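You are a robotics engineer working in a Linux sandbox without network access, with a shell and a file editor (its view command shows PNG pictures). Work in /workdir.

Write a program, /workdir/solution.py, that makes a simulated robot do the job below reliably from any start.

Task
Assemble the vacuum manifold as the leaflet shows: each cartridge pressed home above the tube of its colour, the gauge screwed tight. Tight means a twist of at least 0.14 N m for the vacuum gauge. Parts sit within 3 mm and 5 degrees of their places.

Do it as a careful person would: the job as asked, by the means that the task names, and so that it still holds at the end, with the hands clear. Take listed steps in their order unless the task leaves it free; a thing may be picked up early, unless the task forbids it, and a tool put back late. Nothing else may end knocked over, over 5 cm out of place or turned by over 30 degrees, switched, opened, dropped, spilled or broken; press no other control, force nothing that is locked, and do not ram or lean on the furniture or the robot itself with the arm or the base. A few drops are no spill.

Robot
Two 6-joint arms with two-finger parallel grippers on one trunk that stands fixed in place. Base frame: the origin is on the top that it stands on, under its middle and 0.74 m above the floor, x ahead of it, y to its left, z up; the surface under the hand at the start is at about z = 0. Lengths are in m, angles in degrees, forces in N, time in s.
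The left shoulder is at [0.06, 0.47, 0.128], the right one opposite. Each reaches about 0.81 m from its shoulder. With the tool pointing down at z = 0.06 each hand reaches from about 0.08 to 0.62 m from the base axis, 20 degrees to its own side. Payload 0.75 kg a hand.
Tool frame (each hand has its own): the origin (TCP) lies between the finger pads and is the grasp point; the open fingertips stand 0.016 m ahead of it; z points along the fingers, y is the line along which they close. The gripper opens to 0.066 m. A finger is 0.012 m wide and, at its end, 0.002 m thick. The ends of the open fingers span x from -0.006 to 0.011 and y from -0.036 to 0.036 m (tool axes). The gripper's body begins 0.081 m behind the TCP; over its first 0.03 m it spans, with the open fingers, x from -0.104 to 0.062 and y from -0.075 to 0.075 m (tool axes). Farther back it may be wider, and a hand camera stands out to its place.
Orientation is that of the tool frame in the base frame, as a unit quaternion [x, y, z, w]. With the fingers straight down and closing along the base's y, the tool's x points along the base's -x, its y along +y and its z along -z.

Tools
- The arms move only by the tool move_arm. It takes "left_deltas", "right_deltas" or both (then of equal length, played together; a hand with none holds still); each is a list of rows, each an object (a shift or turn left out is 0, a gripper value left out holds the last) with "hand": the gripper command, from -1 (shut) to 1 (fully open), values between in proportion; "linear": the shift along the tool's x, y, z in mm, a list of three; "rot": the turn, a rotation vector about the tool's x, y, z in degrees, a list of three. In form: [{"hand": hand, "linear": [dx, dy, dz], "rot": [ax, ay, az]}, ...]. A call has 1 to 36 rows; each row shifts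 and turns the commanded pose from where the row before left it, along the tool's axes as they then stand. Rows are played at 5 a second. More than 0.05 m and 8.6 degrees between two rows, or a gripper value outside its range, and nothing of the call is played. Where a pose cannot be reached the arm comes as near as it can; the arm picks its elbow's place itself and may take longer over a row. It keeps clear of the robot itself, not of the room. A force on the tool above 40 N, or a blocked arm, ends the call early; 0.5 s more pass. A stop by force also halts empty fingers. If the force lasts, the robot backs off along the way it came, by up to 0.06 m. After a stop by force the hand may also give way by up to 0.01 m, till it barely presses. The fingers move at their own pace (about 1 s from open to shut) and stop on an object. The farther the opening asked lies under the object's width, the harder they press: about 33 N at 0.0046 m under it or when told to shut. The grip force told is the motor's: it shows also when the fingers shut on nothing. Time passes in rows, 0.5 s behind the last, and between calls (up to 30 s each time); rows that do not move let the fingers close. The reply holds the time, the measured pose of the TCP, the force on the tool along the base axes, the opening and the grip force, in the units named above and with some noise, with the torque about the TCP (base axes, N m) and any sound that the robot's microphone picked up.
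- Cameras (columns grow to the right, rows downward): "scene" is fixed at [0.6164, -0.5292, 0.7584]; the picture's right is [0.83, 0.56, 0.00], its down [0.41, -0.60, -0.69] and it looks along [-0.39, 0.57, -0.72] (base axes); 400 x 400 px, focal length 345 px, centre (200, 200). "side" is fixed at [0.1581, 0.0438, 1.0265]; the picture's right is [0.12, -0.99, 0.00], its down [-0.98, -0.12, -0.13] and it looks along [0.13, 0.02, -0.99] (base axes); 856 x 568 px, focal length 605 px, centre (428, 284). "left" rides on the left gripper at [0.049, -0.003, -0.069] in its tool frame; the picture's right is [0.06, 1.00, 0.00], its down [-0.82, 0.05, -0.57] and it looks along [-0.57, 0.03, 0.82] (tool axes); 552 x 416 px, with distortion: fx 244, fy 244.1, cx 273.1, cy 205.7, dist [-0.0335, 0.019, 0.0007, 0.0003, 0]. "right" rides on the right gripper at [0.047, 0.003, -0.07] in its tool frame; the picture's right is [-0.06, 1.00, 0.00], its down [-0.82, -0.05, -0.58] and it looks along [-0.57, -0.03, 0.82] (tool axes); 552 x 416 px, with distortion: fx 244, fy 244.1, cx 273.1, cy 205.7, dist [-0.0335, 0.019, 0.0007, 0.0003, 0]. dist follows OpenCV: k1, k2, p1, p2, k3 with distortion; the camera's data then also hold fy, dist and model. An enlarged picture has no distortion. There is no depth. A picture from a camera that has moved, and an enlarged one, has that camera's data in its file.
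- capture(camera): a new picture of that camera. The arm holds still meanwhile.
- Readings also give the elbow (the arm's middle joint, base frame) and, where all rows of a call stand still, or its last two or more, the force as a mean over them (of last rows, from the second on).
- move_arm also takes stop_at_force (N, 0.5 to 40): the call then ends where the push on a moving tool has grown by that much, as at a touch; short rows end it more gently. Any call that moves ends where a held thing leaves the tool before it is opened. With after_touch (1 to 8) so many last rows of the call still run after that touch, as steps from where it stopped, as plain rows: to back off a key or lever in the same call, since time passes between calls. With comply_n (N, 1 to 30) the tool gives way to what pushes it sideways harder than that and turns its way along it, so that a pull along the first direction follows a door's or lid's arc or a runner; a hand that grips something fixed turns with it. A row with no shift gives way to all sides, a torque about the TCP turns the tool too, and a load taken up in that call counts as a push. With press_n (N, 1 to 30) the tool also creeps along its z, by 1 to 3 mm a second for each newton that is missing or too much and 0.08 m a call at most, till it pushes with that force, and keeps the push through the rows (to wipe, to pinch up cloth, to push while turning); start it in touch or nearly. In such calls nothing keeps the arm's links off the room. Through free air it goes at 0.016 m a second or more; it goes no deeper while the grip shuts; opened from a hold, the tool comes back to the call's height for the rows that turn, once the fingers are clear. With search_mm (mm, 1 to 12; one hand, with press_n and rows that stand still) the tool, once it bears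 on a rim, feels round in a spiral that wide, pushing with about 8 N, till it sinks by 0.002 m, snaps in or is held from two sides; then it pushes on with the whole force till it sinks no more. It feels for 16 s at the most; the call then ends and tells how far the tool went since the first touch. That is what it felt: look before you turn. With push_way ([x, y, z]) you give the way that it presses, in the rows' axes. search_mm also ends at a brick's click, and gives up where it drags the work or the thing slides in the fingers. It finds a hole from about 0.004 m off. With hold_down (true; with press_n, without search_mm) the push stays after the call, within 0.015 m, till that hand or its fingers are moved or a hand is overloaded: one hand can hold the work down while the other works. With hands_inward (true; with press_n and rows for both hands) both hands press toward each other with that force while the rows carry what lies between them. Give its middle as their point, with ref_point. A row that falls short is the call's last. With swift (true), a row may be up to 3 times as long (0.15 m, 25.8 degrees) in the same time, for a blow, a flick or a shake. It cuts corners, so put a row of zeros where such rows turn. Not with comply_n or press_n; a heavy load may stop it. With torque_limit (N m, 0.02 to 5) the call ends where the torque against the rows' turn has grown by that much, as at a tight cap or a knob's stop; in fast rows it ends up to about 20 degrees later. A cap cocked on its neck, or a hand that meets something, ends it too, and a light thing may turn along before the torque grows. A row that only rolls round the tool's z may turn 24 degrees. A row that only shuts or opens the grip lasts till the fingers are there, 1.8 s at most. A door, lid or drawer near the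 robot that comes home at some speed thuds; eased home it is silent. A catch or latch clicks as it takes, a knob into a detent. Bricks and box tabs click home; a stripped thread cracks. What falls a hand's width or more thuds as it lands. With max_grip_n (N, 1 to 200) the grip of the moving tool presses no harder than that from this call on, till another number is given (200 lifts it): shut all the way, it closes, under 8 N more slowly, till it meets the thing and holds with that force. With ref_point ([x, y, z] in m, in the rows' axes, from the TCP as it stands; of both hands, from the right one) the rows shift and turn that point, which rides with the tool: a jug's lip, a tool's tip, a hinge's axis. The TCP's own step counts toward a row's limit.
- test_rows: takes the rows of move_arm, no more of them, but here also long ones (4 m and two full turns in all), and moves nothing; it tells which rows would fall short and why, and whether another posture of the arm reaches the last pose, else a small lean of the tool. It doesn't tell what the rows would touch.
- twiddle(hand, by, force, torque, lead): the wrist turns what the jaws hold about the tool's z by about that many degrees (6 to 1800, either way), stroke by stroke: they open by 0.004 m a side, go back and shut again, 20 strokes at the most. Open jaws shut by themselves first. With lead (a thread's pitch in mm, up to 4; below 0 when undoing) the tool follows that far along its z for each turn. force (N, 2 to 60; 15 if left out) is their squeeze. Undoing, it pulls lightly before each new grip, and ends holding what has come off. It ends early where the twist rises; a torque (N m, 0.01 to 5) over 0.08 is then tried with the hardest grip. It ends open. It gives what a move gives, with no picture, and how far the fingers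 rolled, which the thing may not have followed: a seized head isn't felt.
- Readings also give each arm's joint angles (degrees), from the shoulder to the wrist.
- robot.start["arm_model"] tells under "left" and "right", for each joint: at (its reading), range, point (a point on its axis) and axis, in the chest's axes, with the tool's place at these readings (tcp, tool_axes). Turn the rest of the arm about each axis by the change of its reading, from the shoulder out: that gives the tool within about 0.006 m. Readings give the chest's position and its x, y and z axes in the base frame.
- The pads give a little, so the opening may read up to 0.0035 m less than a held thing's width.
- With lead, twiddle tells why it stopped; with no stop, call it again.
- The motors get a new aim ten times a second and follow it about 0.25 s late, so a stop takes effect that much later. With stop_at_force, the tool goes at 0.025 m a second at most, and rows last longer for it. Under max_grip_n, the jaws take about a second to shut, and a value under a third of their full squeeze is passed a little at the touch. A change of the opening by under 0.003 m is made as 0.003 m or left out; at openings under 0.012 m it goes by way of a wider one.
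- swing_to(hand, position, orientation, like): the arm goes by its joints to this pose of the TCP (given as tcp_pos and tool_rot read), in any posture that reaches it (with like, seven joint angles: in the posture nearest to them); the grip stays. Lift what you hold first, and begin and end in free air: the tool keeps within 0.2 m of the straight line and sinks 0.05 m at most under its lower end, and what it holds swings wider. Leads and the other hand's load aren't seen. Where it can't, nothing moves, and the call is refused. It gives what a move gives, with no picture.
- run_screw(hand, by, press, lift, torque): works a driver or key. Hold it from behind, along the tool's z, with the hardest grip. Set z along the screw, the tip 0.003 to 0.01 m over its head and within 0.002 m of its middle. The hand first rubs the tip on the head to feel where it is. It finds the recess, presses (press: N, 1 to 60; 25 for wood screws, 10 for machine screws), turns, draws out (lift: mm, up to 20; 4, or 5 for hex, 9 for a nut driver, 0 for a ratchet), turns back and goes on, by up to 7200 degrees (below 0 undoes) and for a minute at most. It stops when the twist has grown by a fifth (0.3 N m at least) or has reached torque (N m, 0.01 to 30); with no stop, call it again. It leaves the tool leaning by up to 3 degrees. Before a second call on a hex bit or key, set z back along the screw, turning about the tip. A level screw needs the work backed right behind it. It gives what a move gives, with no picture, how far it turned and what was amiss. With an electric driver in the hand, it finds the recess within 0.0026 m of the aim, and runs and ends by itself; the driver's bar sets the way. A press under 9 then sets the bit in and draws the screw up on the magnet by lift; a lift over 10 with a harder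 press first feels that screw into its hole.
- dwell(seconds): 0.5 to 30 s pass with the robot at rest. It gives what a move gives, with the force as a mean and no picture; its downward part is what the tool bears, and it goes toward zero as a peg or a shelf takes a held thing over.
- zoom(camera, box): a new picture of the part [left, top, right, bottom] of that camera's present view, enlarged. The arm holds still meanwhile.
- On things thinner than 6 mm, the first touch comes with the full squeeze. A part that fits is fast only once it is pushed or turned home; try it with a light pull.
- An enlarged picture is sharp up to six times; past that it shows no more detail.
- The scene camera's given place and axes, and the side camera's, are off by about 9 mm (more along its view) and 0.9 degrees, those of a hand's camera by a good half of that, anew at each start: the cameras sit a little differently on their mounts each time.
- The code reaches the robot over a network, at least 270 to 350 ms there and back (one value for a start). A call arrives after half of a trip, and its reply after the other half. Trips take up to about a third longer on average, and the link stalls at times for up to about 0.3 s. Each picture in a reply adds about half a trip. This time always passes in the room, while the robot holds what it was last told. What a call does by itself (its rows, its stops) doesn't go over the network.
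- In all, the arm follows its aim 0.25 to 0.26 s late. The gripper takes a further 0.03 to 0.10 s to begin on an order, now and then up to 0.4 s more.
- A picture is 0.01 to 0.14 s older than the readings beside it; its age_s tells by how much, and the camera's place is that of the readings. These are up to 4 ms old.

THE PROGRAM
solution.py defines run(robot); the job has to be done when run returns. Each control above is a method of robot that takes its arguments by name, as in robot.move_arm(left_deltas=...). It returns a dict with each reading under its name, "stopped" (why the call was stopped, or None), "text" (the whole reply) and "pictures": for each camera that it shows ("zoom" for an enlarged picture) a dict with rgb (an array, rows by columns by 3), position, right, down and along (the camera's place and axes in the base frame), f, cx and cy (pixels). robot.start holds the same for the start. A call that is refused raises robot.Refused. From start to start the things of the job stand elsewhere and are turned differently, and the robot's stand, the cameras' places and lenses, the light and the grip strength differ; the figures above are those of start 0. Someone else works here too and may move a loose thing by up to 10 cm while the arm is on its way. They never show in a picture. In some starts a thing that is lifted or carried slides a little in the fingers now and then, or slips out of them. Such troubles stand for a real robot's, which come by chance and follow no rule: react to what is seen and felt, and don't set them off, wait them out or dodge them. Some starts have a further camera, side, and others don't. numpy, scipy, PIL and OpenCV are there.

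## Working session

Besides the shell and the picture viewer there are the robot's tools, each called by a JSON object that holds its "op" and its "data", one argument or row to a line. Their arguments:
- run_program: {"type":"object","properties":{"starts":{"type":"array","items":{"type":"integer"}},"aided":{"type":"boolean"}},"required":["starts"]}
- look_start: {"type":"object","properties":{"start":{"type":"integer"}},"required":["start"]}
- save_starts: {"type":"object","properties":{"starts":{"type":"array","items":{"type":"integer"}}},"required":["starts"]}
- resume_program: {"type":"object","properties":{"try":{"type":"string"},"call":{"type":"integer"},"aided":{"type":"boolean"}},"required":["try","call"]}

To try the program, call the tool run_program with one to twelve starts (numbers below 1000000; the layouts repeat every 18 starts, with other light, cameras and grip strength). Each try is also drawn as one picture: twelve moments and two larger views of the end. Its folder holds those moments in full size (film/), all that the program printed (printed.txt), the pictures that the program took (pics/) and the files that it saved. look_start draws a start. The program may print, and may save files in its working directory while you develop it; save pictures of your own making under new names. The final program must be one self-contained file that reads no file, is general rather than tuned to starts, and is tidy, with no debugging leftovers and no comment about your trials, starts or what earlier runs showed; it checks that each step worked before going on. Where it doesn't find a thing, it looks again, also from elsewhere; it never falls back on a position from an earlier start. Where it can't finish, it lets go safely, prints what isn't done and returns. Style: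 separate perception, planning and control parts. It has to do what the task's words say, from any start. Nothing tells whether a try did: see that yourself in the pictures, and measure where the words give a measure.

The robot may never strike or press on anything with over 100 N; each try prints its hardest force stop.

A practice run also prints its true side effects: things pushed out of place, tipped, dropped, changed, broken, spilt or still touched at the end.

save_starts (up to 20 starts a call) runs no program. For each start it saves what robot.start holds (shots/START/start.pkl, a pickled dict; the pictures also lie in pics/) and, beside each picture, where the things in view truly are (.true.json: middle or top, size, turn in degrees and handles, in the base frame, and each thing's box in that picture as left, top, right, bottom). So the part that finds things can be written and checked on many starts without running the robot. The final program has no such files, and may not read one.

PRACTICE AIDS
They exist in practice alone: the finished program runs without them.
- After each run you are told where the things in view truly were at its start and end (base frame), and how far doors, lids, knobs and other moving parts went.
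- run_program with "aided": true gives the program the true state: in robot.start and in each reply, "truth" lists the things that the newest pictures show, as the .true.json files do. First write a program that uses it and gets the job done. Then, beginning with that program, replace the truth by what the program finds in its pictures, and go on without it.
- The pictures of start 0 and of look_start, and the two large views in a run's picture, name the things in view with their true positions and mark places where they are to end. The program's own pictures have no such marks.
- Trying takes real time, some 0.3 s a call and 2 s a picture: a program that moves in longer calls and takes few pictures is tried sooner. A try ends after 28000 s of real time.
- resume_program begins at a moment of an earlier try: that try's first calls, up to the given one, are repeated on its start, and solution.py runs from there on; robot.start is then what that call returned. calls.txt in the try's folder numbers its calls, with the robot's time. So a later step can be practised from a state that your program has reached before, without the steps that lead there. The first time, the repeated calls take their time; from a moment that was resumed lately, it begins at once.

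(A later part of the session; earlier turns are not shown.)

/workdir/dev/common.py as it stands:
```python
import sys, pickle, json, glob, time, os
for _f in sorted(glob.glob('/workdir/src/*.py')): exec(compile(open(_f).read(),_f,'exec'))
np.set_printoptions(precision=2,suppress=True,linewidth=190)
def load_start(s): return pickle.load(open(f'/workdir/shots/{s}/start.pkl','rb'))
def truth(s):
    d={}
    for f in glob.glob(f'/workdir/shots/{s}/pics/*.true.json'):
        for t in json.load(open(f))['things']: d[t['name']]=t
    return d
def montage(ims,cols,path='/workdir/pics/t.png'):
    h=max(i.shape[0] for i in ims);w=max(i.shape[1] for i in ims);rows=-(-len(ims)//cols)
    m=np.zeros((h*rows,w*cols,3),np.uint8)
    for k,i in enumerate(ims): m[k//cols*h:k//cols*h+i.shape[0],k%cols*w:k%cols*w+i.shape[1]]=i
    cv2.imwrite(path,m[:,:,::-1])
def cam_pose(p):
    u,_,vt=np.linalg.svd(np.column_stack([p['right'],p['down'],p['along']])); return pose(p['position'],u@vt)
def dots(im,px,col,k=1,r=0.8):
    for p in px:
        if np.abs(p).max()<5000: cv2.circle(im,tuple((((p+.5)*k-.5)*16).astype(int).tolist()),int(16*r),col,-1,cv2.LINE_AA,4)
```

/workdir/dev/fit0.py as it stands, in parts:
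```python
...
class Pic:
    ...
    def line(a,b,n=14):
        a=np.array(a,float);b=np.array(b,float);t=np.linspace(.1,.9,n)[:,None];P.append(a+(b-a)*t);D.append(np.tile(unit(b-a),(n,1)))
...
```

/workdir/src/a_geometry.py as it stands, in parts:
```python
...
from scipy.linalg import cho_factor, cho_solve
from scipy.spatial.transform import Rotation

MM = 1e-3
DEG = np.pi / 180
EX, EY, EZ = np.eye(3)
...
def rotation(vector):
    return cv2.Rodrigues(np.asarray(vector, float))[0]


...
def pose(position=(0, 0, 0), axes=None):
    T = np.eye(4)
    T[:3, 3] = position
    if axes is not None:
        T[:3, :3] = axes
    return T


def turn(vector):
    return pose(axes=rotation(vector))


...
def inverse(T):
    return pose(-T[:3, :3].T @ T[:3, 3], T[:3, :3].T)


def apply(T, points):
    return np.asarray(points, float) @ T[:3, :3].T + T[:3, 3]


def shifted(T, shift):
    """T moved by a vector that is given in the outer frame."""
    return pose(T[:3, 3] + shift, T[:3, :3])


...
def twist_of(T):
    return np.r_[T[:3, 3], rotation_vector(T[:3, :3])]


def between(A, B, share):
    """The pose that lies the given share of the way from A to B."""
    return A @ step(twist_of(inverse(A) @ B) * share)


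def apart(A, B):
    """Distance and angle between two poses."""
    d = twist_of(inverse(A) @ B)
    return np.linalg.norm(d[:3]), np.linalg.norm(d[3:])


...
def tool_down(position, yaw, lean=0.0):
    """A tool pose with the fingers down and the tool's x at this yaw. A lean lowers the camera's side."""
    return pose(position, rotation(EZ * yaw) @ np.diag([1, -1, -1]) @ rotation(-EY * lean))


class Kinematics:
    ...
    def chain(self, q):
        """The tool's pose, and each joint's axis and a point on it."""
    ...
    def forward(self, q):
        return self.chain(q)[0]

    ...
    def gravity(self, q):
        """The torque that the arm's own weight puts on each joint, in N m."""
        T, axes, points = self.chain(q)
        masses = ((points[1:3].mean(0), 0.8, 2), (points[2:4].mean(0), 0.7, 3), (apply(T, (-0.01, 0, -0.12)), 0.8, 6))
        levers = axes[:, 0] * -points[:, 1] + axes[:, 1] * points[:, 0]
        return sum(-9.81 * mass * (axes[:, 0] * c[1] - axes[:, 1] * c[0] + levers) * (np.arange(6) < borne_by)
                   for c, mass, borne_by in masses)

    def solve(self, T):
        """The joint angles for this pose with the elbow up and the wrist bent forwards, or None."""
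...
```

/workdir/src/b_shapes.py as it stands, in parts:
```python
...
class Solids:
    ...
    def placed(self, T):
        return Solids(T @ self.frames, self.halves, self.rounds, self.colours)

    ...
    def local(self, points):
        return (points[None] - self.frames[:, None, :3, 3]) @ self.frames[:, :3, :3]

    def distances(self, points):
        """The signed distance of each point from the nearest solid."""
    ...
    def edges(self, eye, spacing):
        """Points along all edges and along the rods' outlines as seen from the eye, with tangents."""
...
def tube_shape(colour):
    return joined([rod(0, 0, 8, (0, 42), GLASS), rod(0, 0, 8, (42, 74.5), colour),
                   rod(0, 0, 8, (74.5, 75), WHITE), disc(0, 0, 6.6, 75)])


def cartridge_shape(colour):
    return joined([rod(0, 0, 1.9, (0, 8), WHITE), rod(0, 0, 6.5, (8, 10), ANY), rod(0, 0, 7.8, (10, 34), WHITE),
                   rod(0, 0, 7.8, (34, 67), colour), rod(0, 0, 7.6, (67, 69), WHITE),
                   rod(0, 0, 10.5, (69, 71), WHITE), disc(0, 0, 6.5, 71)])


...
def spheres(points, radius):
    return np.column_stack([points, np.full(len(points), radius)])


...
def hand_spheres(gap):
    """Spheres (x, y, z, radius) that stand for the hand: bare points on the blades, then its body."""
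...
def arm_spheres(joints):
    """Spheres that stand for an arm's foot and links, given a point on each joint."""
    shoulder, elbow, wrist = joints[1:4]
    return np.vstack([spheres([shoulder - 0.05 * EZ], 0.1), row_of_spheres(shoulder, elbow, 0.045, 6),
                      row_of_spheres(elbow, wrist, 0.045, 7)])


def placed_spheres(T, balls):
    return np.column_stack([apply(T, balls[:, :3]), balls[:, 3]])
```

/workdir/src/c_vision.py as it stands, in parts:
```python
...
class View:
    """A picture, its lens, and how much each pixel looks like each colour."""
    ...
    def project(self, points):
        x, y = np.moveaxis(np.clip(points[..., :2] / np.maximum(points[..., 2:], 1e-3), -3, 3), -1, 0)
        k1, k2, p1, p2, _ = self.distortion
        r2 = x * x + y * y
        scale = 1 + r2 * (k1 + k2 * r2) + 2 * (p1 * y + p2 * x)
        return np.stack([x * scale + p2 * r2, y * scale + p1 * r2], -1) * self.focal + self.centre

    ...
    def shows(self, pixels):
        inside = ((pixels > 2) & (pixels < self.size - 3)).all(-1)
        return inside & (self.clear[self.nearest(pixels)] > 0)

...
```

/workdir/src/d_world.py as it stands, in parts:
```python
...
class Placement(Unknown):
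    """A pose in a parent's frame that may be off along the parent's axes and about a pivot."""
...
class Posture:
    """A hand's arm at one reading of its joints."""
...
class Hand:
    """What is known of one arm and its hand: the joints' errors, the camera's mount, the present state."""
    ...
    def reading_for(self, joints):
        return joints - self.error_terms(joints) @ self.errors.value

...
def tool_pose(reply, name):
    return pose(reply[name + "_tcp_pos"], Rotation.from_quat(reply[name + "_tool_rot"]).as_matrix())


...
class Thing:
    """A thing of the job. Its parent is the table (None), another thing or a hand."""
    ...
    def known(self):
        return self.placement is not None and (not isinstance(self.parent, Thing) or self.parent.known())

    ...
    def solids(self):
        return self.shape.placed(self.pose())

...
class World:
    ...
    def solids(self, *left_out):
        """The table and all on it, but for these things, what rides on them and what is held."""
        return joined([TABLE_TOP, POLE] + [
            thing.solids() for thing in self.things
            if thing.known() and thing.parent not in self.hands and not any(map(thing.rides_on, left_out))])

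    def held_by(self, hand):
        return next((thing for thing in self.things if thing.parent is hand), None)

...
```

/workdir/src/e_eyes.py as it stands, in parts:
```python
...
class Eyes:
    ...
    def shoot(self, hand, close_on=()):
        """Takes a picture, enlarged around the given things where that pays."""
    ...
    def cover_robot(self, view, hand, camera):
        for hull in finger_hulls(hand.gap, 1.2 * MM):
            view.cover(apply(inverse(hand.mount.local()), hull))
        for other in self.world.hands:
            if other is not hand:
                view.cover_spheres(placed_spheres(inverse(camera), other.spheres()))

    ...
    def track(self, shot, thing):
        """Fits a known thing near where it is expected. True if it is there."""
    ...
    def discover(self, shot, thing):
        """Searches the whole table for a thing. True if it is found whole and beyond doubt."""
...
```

```bash
cd /workdir; cat > src/f_planning.py <<'E'


# =============================================================================
# Planning, part 1: postures, clearance and routes
# =============================================================================

def shortfall(value, good, poor):
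    """A cost that is 0 while a value is good and 1 where it has become poor."""
    return max(0.0, (good - value) / (good - poor)) ** 2


def posture_for(hand, T):
    """The joint angles for a tool pose and how awkward they are; (None, inf) if out of reach."""
    q = hand.kinematics.solve(T)
    if q is None:
        return None, np.inf
    reading = q - hand.errors.value[:6]
    room, elbow, wrist = hand.kinematics.room(reading) / DEG, reading[2] / DEG, reading[4] / DEG
    if room < 3 or elbow < 26 or wrist < 12:
        return None, np.inf
    return q, (shortfall(room, 18, 5) + shortfall(elbow, 50, 30) + shortfall(wrist, 32, 15)
               + 0.4 * (q[3] / (90 * DEG)) ** 2 + 0.15 * (q[5] / np.pi) ** 2)


def parked(hand):
    side = np.sign(hand.kinematics.shoulder[1])
    return hand.kinematics.solve(tool_down(hand.kinematics.shoulder + (0.22, 0.07 * side, 0.16), np.pi))


def surface_spheres(shape):
    """Points along a shape's edges, to stand for it while it is carried."""
    points = shape.edges(np.array([1.0, 0, 0]), 0.012)[0]
    return spheres(points[np.unique((points / 0.008).round(), axis=0, return_index=True)[1]], 0)


def sphere_gap(a, b):
    return (cdist(a[:, :3], b[:, :3]) - a[:, 3:] - b[:, 3]).min()


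class Room:
    """The space that one arm has: among the things, beside the other arm, and with what it carries."""

    def __init__(self, world, hand, obstacles, load=None, other_parked=False):
        self.hand, self.obstacles = hand, obstacles[obstacles.halves[:, 2] > 0.1 * MM]
        self.load = np.zeros((0, 4)) if load is None else surface_spheres(load)
        other = next(other for other in world.hands if other is not hand)
        T, _, joints = other.kinematics.chain(parked(other) if other_parked else other.joints())
        self.other = np.vstack([arm_spheres(joints), placed_spheres(T, hand_spheres(FULL_GAP)[::-1][:70])])
        self.bounds = np.column_stack([self.obstacles.frames[:, :3, 3], np.linalg.norm(self.obstacles.halves, axis=1)])

    def clearance(self, q, gap):
        T, _, joints = self.hand.kinematics.chain(q)
        links = arm_spheres(joints)
        body = placed_spheres(T, np.vstack([self.load, hand_spheres(round(gap, 3))]))
        large = np.vstack([links[4:], body[body[:, 3] > 0]])
        least = min(sphere_gap(np.vstack([large, body[::6]]), self.other) - 0.01,
                    sphere_gap(body[::3], links[:6]), sphere_gap(body[-3:], links[7:11]) + 0.04)
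        for balls in (large, body[body[:, 3] == 0]):
            near = (cdist(self.bounds[:, :3], balls[:, :3]) - balls[:, 3]).min(1) - self.bounds[:, 3] < 0.04
            if near.any():
                least = min(least, (self.obstacles[near].distances(balls[:, :3]) - balls[:, 3]).min())
        return min(least, 0.04)

    def route(self, start, goal, gap):
        """A smooth path of joint angles that keeps well clear of everything, or None."""
        ends = [min(self.clearance(q, gap) - 1.5 * MM, 0.02) for q in (start, goal)]
        rng, raised = np.random.default_rng(0), np.array([0, -1, -0.3, 0, 0.6, 0]) * DEG
        bends = [[start + (goal - start) * share + raised * height for share in shares]
                 for height in (0, 8, 16, 28, 45) for shares in ((0.3, 0.7), (0, 1), (0, 0, 1, 1))]
        bends += [[start + (goal - start) * share + raised * rng.uniform(0, 50) + rng.normal(0, 22 * DEG, 6) * noise
                   for share, noise in ((0, 0.2), (0.3, 1), (0.7, 1), (1, 0.2))] for _ in range(250)]
        for bend in bends:
            path = bezier([start, *bend, goal], 48)
            if self.is_free(path, gap, ends):
                return path
        return None

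    def is_free(self, path, gap, ends):
        kinematics, readings = self.hand.kinematics, path[1:-1] - self.hand.errors.value[:6]
        if min(map(kinematics.room, readings)) < 1 * DEG or (readings[:, [2, 4]] < [20 * DEG, 8 * DEG]).any():
            return False
        travel = np.r_[0, np.cumsum(np.linalg.norm(np.diff(path, axis=0) * [0.5, 0.5, 0.4, 0.15, 0.2, 0.08], axis=1))]
        needed = np.minimum(0.02, np.minimum(ends[0] + 0.1 * travel, ends[1] + 0.1 * (travel[-1] - travel)))
        order = sorted(range(1, len(path) - 1), key=lambda i: -(i & -i))
        return all(self.clearance(path[i], gap) >= needed[i] for i in order)


def bezier(points, count):
    shares = np.linspace(0, 1, count)[:, None, None]
    points = np.array(points)[None]
    while points.shape[1] > 1:
        points = points[:, :-1] * (1 - shares) + points[:, 1:] * shares
    return points[:, 0]


def straight(hand, A, B):
    """The joint angles along a straight line of the tool, or None if part of it is out of reach."""
    count = int(max(np.array(apart(A, B)) / (0.006, 2 * DEG))) + 2
    path = [hand.kinematics.solve(between(A, B, share)) for share in np.linspace(0, 1, count)]
    if any(q is None for q in path) or np.abs(np.diff(path, axis=0)).max() > 25 * DEG:
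        return None
    return np.array(path)


def looking_at(hand, spot, distance, bearing, slant, roll=0.0):
    """The tool pose from which the clear part of the picture shows a spot. The line of sight runs
    towards the bearing and slants from straight down; roll turns the hand about that line."""
    T = turn(EZ * bearing) @ turn(-EY * slant) @ turn(EZ * roll) @ tool_down((0, 0, 0), np.pi, -12 * DEG)
    sight = rotation(EZ * bearing) @ rotation(-EY * slant) @ -EZ
    return shifted(T, spot - distance * sight - T[:3, :3] @ hand.mount.T[:3, 3])
E
sed -i 's/^from scipy.spatial.transform/from scipy.spatial.distance import cdist\nfrom scipy.spatial.transform/' src/a_geometry.py
cat > src/h_control.py <<'E'


# =============================================================================
# Control: moving a soft arm with friction in its joints to where it is meant to be
# =============================================================================

class Trouble(Exception):
    """A step did not go as planned."""


class Arm:
    STIFFNESS = np.array([43, 215, 190, 10, 37, 10])

    def __init__(self, robot, hand):
        self.robot, self.hand = robot, hand
        self.lead = np.zeros(6)
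        self.reply = None

    def call(self, tool, **arguments):
        """Makes a call that moves the arm and takes in its readings."""
        self.reply = reply = getattr(self.robot, tool)(**arguments)
        hand = self.hand
        reading = hand.kinematics.solve(tool_pose(reply, hand.name))
        hand.posture, hand.gap = Posture(hand, reading), reply[hand.name + "_finger_gap"]
        hand.wobble = Placement(np.eye(4), WOBBLE)
        if reply["stopped"]:
            self.lead = -self.friction(reading)[0]
        return reply

    def rows(self, rows, **limits):
        for first in range(0, len(rows), 36):
            if self.call("move_arm", **{self.hand.name + "_deltas": rows[first:first + 36]}, **limits)["stopped"]:
                return False
        return True

    def friction(self, q):
        """The middle and half the width of the band in which each joint's command can lie without moving it."""
        load = self.hand.kinematics.gravity(q)[1]
        return (np.array([0, -0.12 * load, 0, 0, 0, 0]) * DEG,
                np.array([0.08, 0.1 + 0.075 * abs(load), 0.3, 0.22, 0.24, 0.12]) * DEG)

    def follow(self, path, pace=1.0, gap=None, **limits):
        """Plays a path of joint angles from where the arm is. Each joint's command leads by its
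        friction. False if the move was stopped."""
        kinematics, here = self.hand.kinematics, self.hand.posture.reading
        readings = np.array([here] + [self.hand.reading_for(q) for q in self.timed(path, pace)])
        commands = [kinematics.forward(here + self.friction(here)[0] + self.lead)]
        for before, q in zip(readings, readings[1:]):
            middle, width = self.friction(q)
            self.lead = np.clip(self.lead + 8 * (q - before), -width, width)
            commands.append(kinematics.forward(q + middle + self.lead))
        rows = [row for A, B in zip(commands, commands[1:]) for row in rows_between(A, B)]
        if gap is not None:
            rows[0]["hand"] = grip_value(gap)
        return self.rows(rows, **limits)

    def timed(self, path, pace):
        """One posture for each row, easing in and out."""
        poses = [self.hand.kinematics.forward(q) for q in path]
        lengths = [max(*(np.array(apart(A, B)) / (0.042, 7.5 * DEG)), np.abs(a - b).max() / (9 * DEG), 1e-6)
                   for A, B, a, b in zip(poses, poses[1:], path, path[1:])]
        way = np.r_[0, np.cumsum(lengths)]
        count = int(way[-1] / pace) + 3
        speeds = np.minimum(np.minimum(np.arange(count), np.arange(count)[::-1]) + 1, 3)
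        marks = way[-1] * np.cumsum(speeds) / speeds.sum()
        return np.column_stack([np.interp(marks, way, joint) for joint in np.transpose(path)])

    def slide(self, T, pace=0.4, **limits):
        """Moves the tool in a straight line. False if the move was stopped."""
        path = straight(self.hand, self.hand.pose(), T)
        if path is None:
            raise Trouble("the way is out of reach")
        return self.follow(path, pace, **limits)

    def settle(self, T, tolerance=0.6 * MM, tries=3):
        for _ in range(tries):
            distance, angle = apart(self.hand.pose(), T)
            if distance < tolerance and angle < tolerance / 0.1:
                return
            self.slide(T)

    def grip(self, gap):
        self.rows([{"hand": grip_value(gap)}])


def grip_value(gap):
    return float(np.clip(2 * gap / FULL_GAP - 1, -1, 1))


def rows_between(A, B):
    count = int(max(np.array(apart(A, B)) / (0.048, 8.3 * DEG))) + 1
    poses = [between(A, B, share) for share in np.linspace(0, 1, count + 1)]
    twists = [twist_of(inverse(a) @ b) for a, b in zip(poses, poses[1:])]
    return [{"linear": (twist[:3] / MM).tolist(), "rot": (twist[3:] / DEG).tolist()} for twist in twists]
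E
cat > dev/t16.py <<'E'
from common import *
st=load_start(0); hands=[Hand(n,st) for n in('left','right')]; w=World(hands,[])
print([h.joints()/DEG for h in hands], [parked(h)/DEG for h in hands], hands[0].kinematics.gravity(hands[0].joints()))
SURVEY=[((0.45,0.03),0.56,-35,38,0),((0.14,0.16),0.42,-110,25,50),((0.40,0.30),0.44,-10,18,-60),((0.26,0.04),0.42,-80,22,-70)]
ims=[]
for h in hands:
    s=np.sign(h.kinematics.shoulder[1]); room=Room(w,h,w.solids(),other_parked=True)
    for (x,y),d,b,sl,ro in SURVEY:
        T=looking_at(h,np.array([x,y*s,0]),d,b*s*DEG,sl*DEG,ro*s*DEG); q,c=posture_for(h,T)
        t=time.time()
        print(h.name,T[:3,3],None if q is None else (q/DEG,c,room.clearance(q,FULL_GAP),(placed_spheres(T,hand_spheres(FULL_GAP))@[0,0,1,-1]).min()),time.time()-t)
        g=np.stack(np.mgrid[0.8:-0.1:-0.003,0.65:-0.65:-0.003],-1); P=apply(inverse(T@h.mount.T),np.dstack([g,0*g[...,0]]))
        v=View(st['pictures'][h.name]); Eyes(None,World([h],[])).cover_robot(v,h,np.eye(4))
        im=np.zeros(g.shape[:2]+(3,),np.uint8); im[...,1]=v.shows(v.project(P))*(P[...,2]>0)*200; im[...,0]=((g[...,0]>0)&(g[...,0]<0.6)&(np.abs(g[...,1])<0.52))*120; ims.append(np.pad(im,((3,3),(3,3),(0,0)),constant_values=255))
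montage(ims,4)
E
cd dev; python3 t16.py
```

```text
[array([ 52.49,  19.7 ,  59.97,  -0.06, 101.16,  52.14]), array([ 50.01,   6.96,  69.74,  -0.02, 104.04,  49.77])] [array([-17.65, -23.11, 101.49,  -0.  , 101.62, -17.65]), array([-17.65, -23.11, 101.49,   0.  , 101.62, -17.65])] [ 0.    6.3   3.37  0.06  0.04 -0.  ]
left [0.23 0.19 0.4 ] (array([ 67.13, -13.31,  74.3 , -13.57,  96.39,  27.9 ]), np.float64(0.012695946754191114), 0.04, np.float64(0.3815403663830649)) 0.0005407333374023438
left [0.21 0.27 0.32] (array([ 37.91, -18.49,  94.07,  20.02, 107.13, -18.61]), np.float64(0.021386172351889943), 0.04, np.float64(0.2910899559412437)) 0.0005161762237548828
left [0.3  0.29 0.35] (array([ 46.59, -10.01,  78.78, -16.16, 107.24, -27.13]), np.float64(0.01630457579247529), 0.04, np.float64(0.3257199483820325)) 0.0004885196685791016
left [0.21 0.15 0.32] (array([ 69.12, -11.65,  87.16,  -7.8 ,  84.96, -79.35]), np.float64(0.03215215214114564), 0.04, np.float64(0.2955264896449772)) 0.000461578369140625
right [ 0.23 -0.19  0.4 ] (array([ 67.27, -13.22,  74.15, -13.62,  96.48,  28.01]), np.float64(0.012795121541539764), 0.04, np.float64(0.3818271036173754)) 0.00037741661071777344
right [ 0.21 -0.27  0.32] (array([ 38.04, -18.52,  94.  ,  20.03, 107.19, -18.45]), np.float64(0.021387721250610506), 0.04, np.float64(0.29158682549017234)) 0.0005841255187988281
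right [ 0.3  -0.29  0.35] (array([ 46.74, -10.07,  78.84, -16.17, 107.28, -26.99]), np.float64(0.016288046296362813), 0.04, np.float64(0.3256912425906436)) 0.0005998611450195312
right [ 0.21 -0.15  0.32] (array([ 69.18, -11.85,  87.37,  -7.82,  84.95, -79.29]), np.float64(0.03212292157119844), 0.04, np.float64(0.2954152473655017)) 0.0005679130554199219
```

View /workdir/pics/t.png

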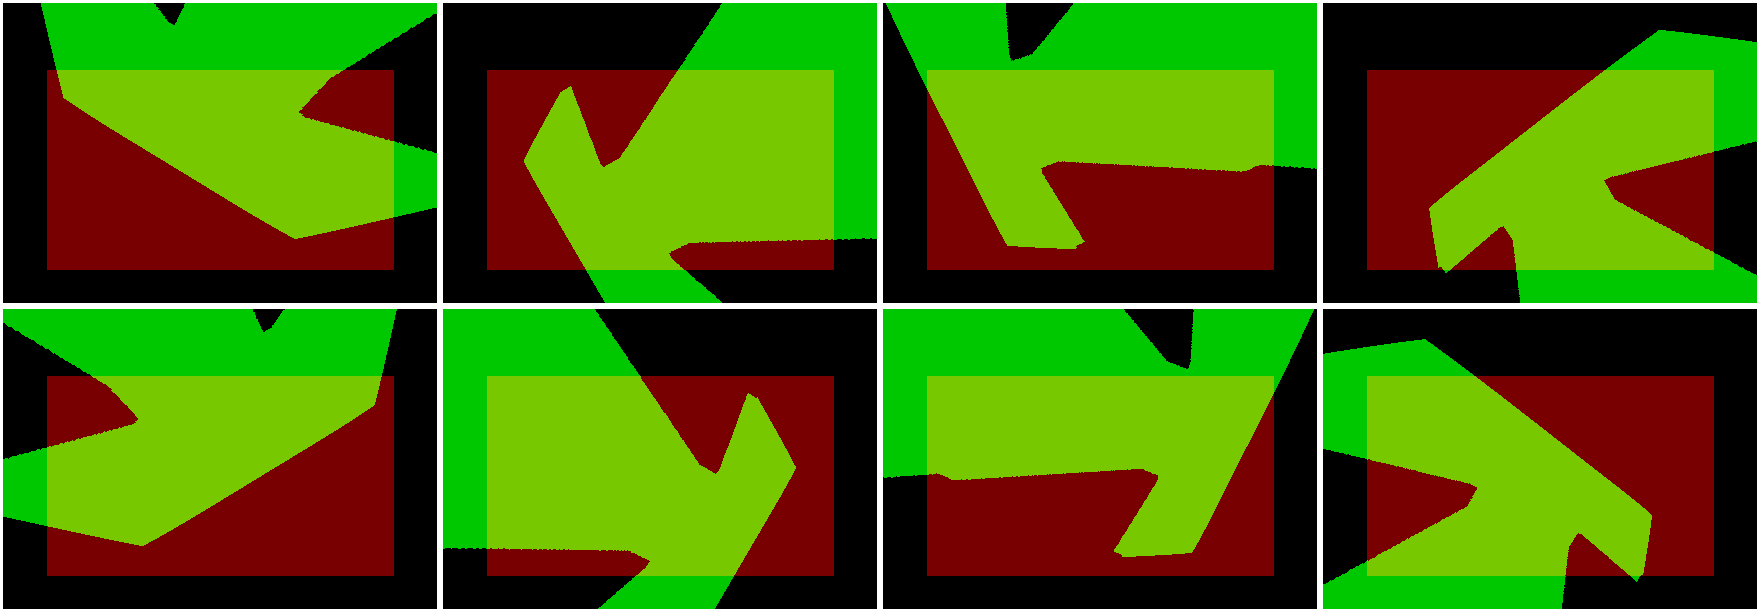

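```bash
cd /workdir/dev; cat > t17.py <<'E'
from common import *
st=load_start(0); h=Hand('left',st); h2=Hand('right',st); w=World([h,h2],[]); rng=np.random.default_rng(1)
h.mount.T[1,3]=0
v=View(st['pictures']['left']); Eyes(None,World([h],[])).cover_robot(v,h,np.eye(4)); v.clear=cv2.erode(v.clear,np.ones((25,25),np.uint8),borderValue=0)
N=600; C=np.c_[rng.uniform(0.04,0.54,N),rng.uniform(-0.10,0.46,N),np.full(N,0.02)]; a=rng.uniform(0,6.3,N)
ok=(np.hypot(C[:,0]-0.06,C[:,1]-0.47)>0.2)&(np.hypot(C[:,0],C[:,1])>0.14); C=C[ok];a=a[ok]
off=np.array([[x,y] for x in(-.105,0,.105) for y in(-.04,.04)]); R=np.stack([np.c_[np.cos(a),np.sin(a)],np.c_[-np.sin(a),np.cos(a)]],1)
P=C[:,None]+np.dstack([off@R,np.zeros((len(C),6))])
S=np.c_[rng.uniform(0.04,0.52,300),rng.uniform(-0.05,0.54,300),np.zeros(300)]; S=S[np.hypot(S[:,0]-0.06,S[:,1]-0.47)>0.15]
room=Room(w,h,w.solids(),other_parked=True); cands=[]
while len(cands)<2500:
    x,y,z=rng.integers(5,50)*10,rng.integers(5,50)*10,rng.integers(30,42)*10; yaw=rng.integers(-18,18)*10; lean=rng.integers(-5,4)*10; side=rng.integers(-3,4)*10
    T=tool_down(np.array([x,y,z])*MM,yaw*DEG,lean*DEG)@turn(EX*side*DEG); q,c=posture_for(h,T)
    if q is None or c>0.45 or room.clearance(q,FULL_GAP)<0.039 or (placed_spheres(T,hand_spheres(FULL_GAP))@[0,0,1,-1]).min()<0.30 or q[1]<-35*DEG: continue
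    cam=T@h.mount.T
    def qual(P,c):
        Q=apply(inverse(cam),P); d=c-cam[:3,3]; L=np.linalg.norm(d,axis=1)
        return (v.shows(v.project(Q))&(Q[...,2]>0)).all(1)*np.clip((0.8-L)/0.3,0,1)*np.clip((-d[:,2]/L-0.5)/0.25,0,1)
    Tq,ax,pt=h.kinematics.chain(q); J=np.hstack([np.cross(pt,ax),ax]).T; J[:3]+=np.cross(ax,[0.3,0.15,0]).T
    J=np.hstack([J[:,1:],np.eye(6)[:,[0,1,5]]])*np.r_[[1/0.002]*3,[1/(0.5*DEG)]*3][:,None]*np.r_[np.array([.8,.8,3,2,2.5])*DEG,.1,.1,.5]
    cands.append(((x,y,z,yaw,lean,side),q,qual(P,C),qual(S[:,None]+[[.03,0,0],[-.03,0,0],[0,.03,0],[0,-.03,0]],S),J.T@J))
def U(ch):
    big=np.array([cands[i][2] for i in ch]);sm=np.array([cands[i][3] for i in ch])
    return (1-np.prod(1-0.6*big,0)).mean()+0.5*(1-np.prod(1-0.8*sm,0)).mean()+0.012*np.linalg.slogdet(np.eye(8)+sum(cands[i][4] for i in ch))[1]
ch=list(rng.integers(0,2500,4))
for it in range(3):
    for k in range(4): ch[k]=max(range(2500),key=lambda i:U(ch[:k]+[i]+ch[k+1:]))
    print(U(ch))
ch+= [max(range(2500),key=lambda i:U(ch+[i]))]; ch+= [max(range(2500),key=lambda i:U(ch+[i]))]; ch+= [max(range(2500),key=lambda i:U(ch+[i]))]
for n,i in enumerate(ch): print(cands[i][0],cands[i][1]/DEG,(cands[i][2]>0.2).mean(), (np.max([cands[j][2] for j in ch[:n+1]],0)>0.2).mean(),(np.max([cands[j][3] for j in ch[:n+1]],0)>0.2).mean())
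E
time python3 t17.py
```

```text
1.7215138704739017
1.7215138704739017
1.7215138704739017
(np.int64(260), np.int64(330), np.int64(350), np.int64(-120), np.int64(-40), np.int64(30)) [ -2.07 -34.62 110.39  47.54  92.23  76.33] 0.47291666666666665 0.47291666666666665 0.8053435114503816
(np.int64(90), np.int64(180), np.int64(390), np.int64(-90), np.int64(-30), np.int64(30)) [ 108.91  -23.09   91.07  -37.89   92.96 -161.48] 0.4375 0.6958333333333333 0.9732824427480916
(np.int64(330), np.int64(230), np.int64(410), np.int64(-110), np.int64(-40), np.int64(30)) [ 25.34 -19.01  87.2   31.76  74.7  108.43] 0.375 0.8395833333333333 0.9732824427480916
(np.int64(270), np.int64(400), np.int64(400), np.int64(50), np.int64(-30), np.int64(-10)) [  45.66  -27.94   88.07  -32.33  108.48 -100.63] 0.3625 0.9541666666666667 1.0
(np.int64(180), np.int64(150), np.int64(370), np.int64(-130), np.int64(-30), np.int64(30)) [ 62.39 -24.6   96.3   13.    68.9  120.27] 0.4 0.9916666666666667 1.0
(np.int64(250), np.int64(170), np.int64(390), np.int64(-20), np.int64(-40), np.int64(0)) [  74.83  -13.83   82.43  -31.77   86.26 -130.3 ] 0.3333333333333333 0.99375 1.0
(np.int64(160), np.int64(270), np.int64(400), np.int64(-130), np.int64(-30), np.int64(10)) [ 36.85 -28.16  88.21  31.68 107.39 102.61] 0.37916666666666665 0.9958333333333333 1.0
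real	0m6.234s
user	0m6.215s
sys	0m0.108s
```

```bash
cd /workdir; cat > src/i_job.py <<'E'


# =============================================================================
# The job
# =============================================================================

COLOUR_NAMES = {RED: "red", YELLOW: "yellow", BLUE: "blue"}

# Joint angles from which a hand camera overlooks its half of the table, well above all things.
OVERLOOKS = np.array([[25, -19, 87, 32, 75, 108], [-2, -35, 110, 48, 92, 76], [67, -13, 74, -14, 96, 28],
                      [46, -28, 88, -32, 108, -101], [109, -23, 91, -38, 93, -161]]) * DEG
MORE_OVERLOOKS = np.array([[75, -14, 82, -32, 86, -130], [37, -28, 88, 32, 107, 103],
                           [62, -25, 96, 13, 69, 120]]) * DEG
UNSURVEYED = box((60, 900), 650, (0, 110), ANY) + box((430, 900), 450, (0, 265), ANY)


def lying(radius, middle, slope=0.0):
    """A round thing on its side: its axis rises by the slope and is `radius` high at `middle` (mm)."""
    return pose((0, 0, radius * MM), rotation(EY * (90 - slope) * DEG)) @ pose((0, 0, -middle * MM))


class Job:
    def __init__(self, robot):
        self.tank, self.rack, self.lid = Thing("tank", TANK), Thing("rack", RACK), Thing("lid", LID)
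        self.stand, self.leaflet = Thing("stand", STAND), Thing("leaflet", LEAFLET)
        self.gauge = Thing("gauge", GAUGE, [lying(21, 28)], True)
        self.tubes = {colour: Thing(name + " tube", tube_shape(colour), [lying(8, 50)], True)
                      for colour, name in COLOUR_NAMES.items()}
        self.cartridges = {colour: Thing(name + " cartridge", cartridge_shape(colour), [lying(9, 36, 2.6)], True)
                           for colour, name in COLOUR_NAMES.items()}
        self.hands = [Hand(name, robot.start) for name in ("left", "right")]
        self.world = World(self.hands, [self.lid, self.stand, self.rack, self.tank, *self.cartridges.values(),
                                        self.gauge, *self.tubes.values(), self.leaflet])
        self.arms = {hand: Arm(robot, hand) for hand in self.hands}
        self.eyes = Eyes(robot, self.world)
        self.surveyed = False

    def travel(self, hand, goal, gap=None):
        load = self.world.held_by(hand)
        obstacles = self.world.solids() if self.surveyed else self.world.solids() + UNSURVEYED
        room = Room(self.world, hand, obstacles, load and load.shape.placed(load.placement.local()))
        path = room.route(hand.joints(), goal, max(hand.gap, gap or 0))
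        if path is None:
            raise Trouble("no free way for the arm")
        if not self.arms[hand].follow(path, gap=gap):
            raise Trouble("the arm was stopped on its way")

    def survey(self):
        loose = [self.lid, self.stand, self.rack, self.tank, *self.cartridges.values(), self.leaflet]
        shots = []
        self.travel(self.hands[1], parked(self.hands[1]))
        for postures in (OVERLOOKS, MORE_OVERLOOKS):
            for hand in self.hands:
                for posture in postures:
                    self.travel(hand, posture)
                    shots.append(self.eyes.shoot(hand))
                self.travel(hand, parked(hand))
            for wanted in (loose[:4], loose):
                for shot in shots:
                    for thing in wanted:
                        if thing.known():
                            self.eyes.track(shot, thing)
                    for thing in wanted:
                        if not thing.known():
                            self.eyes.discover(shot, thing)
            if all(thing.known() for thing in loose):
                self.surveyed = True
                return
E
cat > dev/harness.py <<'E'
import pickle, time, traceback
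np.set_printoptions(precision=2,suppress=True,linewidth=190)
class Recorder:
    def __init__(self, robot):
        self._r=robot; self.start=robot.start; self.Refused=robot.Refused; self.log=[]; self.notes=[]
    def __getattr__(self, name):
        def f(**kw):
            r=getattr(self._r,name)(**kw)
            c=dict(r); c['pictures']={k:dict(p,rgb=cv2.imencode('.png',p['rgb'])[1]) for k,p in (r.get('pictures') or {}).items()}
            self.log.append((name,kw,c))
            if r.get('stopped'): print('   stopped:',str(r['stopped'])[:150])
            return r
        return f
    def save(self):
        pickle.dump(dict(start=self.start,log=self.log,notes=self.notes),open('log.pkl','wb'))
_follow=Arm.follow
def _logged(self,path,*a,**k):
    q0=self.hand.posture.reading; ok=_follow(self,path,*a,**k)
    if hasattr(self.robot,'notes'): self.robot.notes.append(('move',self.hand.name,q0,self.hand.reading_for(path[-1]),self.hand.posture.reading,self.lead.copy(),ok))
    return ok
Arm.follow=_logged
E
cat > dev/main_survey.py <<'E'
def run(robot):
    rec=Recorder(robot)
    try:
        job=Job(rec); shots=[]
        job.travel(job.hands[1], parked(job.hands[1]))
        for hand in job.hands:
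            for q in OVERLOOKS:
                job.travel(hand,q); job.eyes.shoot(hand)
            T=hand.pose()
            for d in ([0,0,-20],[0,0,-10],[3,0,-5],[0,2,0],[-1,-1,1]):
                T=shifted(T,np.array(d)*MM); job.arms[hand].slide(T); print((hand.pose()[:3,3]-T[:3,3])/MM)
            job.travel(hand,parked(hand))
    except Exception: traceback.print_exc()
    rec.save()
E
cat > dev/build.py <<'E'
import glob,sys
src=''.join(open(f).read() for f in sorted(glob.glob('/workdir/src/*.py')))
open('/workdir/solution.py','w').write(src+''.join('\n\n'+open('/workdir/dev/'+m+'.py').read() for m in sys.argv[1:]))
E
python3 dev/build.py harness main_survey; cd dev; cat > t18.py <<'E'
from common import *
for s in range(18):
    st=load_start(s)
    class R: start=st
    j=Job(R); out=[]
    def trav(hand,goal):
        room=Room(j.world,hand,j.world.solids()+UNSURVEYED); t=time.time(); p=room.route(hand.joints(),goal,FULL_GAP)
        out.append('%s%.1f'%('' if p is not None else 'X',time.time()-t)); hand.posture=Posture(hand,goal)
    P=[h.pose()[:3,3] for h in j.hands]
    trav(j.hands[1],parked(j.hands[1]))
    for h in j.hands:
        for q in OVERLOOKS: trav(h,q)
        trav(h,parked(h))
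    print(s,*P,*out)
E
python3 t18.py
```

```text
0 [0.33 0.11 0.24] [ 0.31 -0.18  0.29] 0.0 0.0 0.0 0.0 0.0 0.0 0.0 0.0 0.0 0.0 0.0 0.0 0.0
1 [0.3  0.47 0.32] [ 0.3  -0.34  0.32] 0.0 0.0 0.0 0.0 0.0 0.0 0.0 0.0 0.0 0.0 0.0 0.0 0.0
2 [0.4  0.47 0.27] [ 0.32 -0.47  0.28] 0.0 0.0 0.0 0.0 0.0 0.0 0.0 0.0 0.0 0.0 0.0 0.0 0.0
3 [0.35 0.05 0.24] [ 0.32 -0.33  0.32] 0.0 0.0 0.0 0.0 0.0 0.0 0.0 0.0 0.0 0.0 0.0 0.0 0.0
4 [0.28 0.06 0.27] [ 0.31 -0.18  0.29] 0.0 0.0 0.0 0.0 0.0 0.0 0.0 0.0 0.0 0.0 0.0 0.0 0.0
5 [0.39 0.33 0.27] [ 0.35 -0.06  0.24] 0.0 0.0 0.0 0.0 0.0 0.0 0.0 0.0 0.0 0.0 0.0 0.0 0.0
6 [0.3  0.47 0.32] [ 0.33 -0.45  0.34] 0.0 0.0 0.0 0.0 0.0 0.0 0.0 0.0 0.0 0.0 0.0 0.0 0.0
7 [0.34 0.09 0.24] [ 0.32 -0.15  0.25] 0.0 0.0 0.0 0.0 0.0 0.0 0.0 0.0 0.0 0.0 0.0 0.0 0.0
8 [0.29 0.04 0.24] [ 0.41 -0.32  0.25] 0.0 0.0 0.0 0.0 0.0 0.0 0.0 0.0 0.0 0.0 0.0 0.0 0.0
9 [0.29 0.03 0.24] [ 0.3  -0.18  0.27] 0.0 0.0 0.0 0.0 0.0 0.0 0.0 0.0 0.0 0.0 0.0 0.0 0.0
10 [0.4  0.47 0.31] [ 0.36 -0.48  0.32] 0.0 0.0 0.0 0.0 0.0 0.0 0.0 0.0 0.0 0.0 0.0 0.0 0.0
11 [0.4  0.47 0.29] [ 0.3  -0.46  0.29] 0.0 0.0 0.0 0.0 0.0 0.0 0.0 0.0 0.0 0.0 0.0 0.0 0.0
12 [0.4  0.47 0.29] [ 0.3  -0.29  0.3 ] 0.0 0.0 0.0 0.0 0.0 0.0 0.0 0.0 0.0 0.0 0.0 0.0 0.0
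13 [0.33 0.12 0.24] [ 0.3  -0.19  0.27] 0.0 0.0 0.0 0.0 0.0 0.0 0.0 0.0 0.0 0.0 0.0 0.0 0.0
14 [0.27 0.09 0.29] [ 0.3  -0.18  0.27] 0.0 0.0 0.0 0.0 0.0 0.0 0.0 0.0 0.0 0.0 0.0 0.0 0.0
15 [0.35 0.07 0.24] [ 0.31 -0.16  0.27] 0.0 0.0 0.0 0.0 0.0 0.0 0.0 0.0 0.0 0.0 0.0 0.0 0.0
16 [0.4  0.47 0.2 ] [ 0.29 -0.35  0.36] 0.0 0.0 0.0 0.0 0.0 0.0 0.0 0.0 0.0 0.0 0.0 0.0 0.0
17 [0.35 0.05 0.24] [ 0.3  -0.18  0.24] 0.0 0.0 0.0 0.0 0.0 0.0 0.0 0.0 0.0 0.0 0.0 0.0 0.0
```

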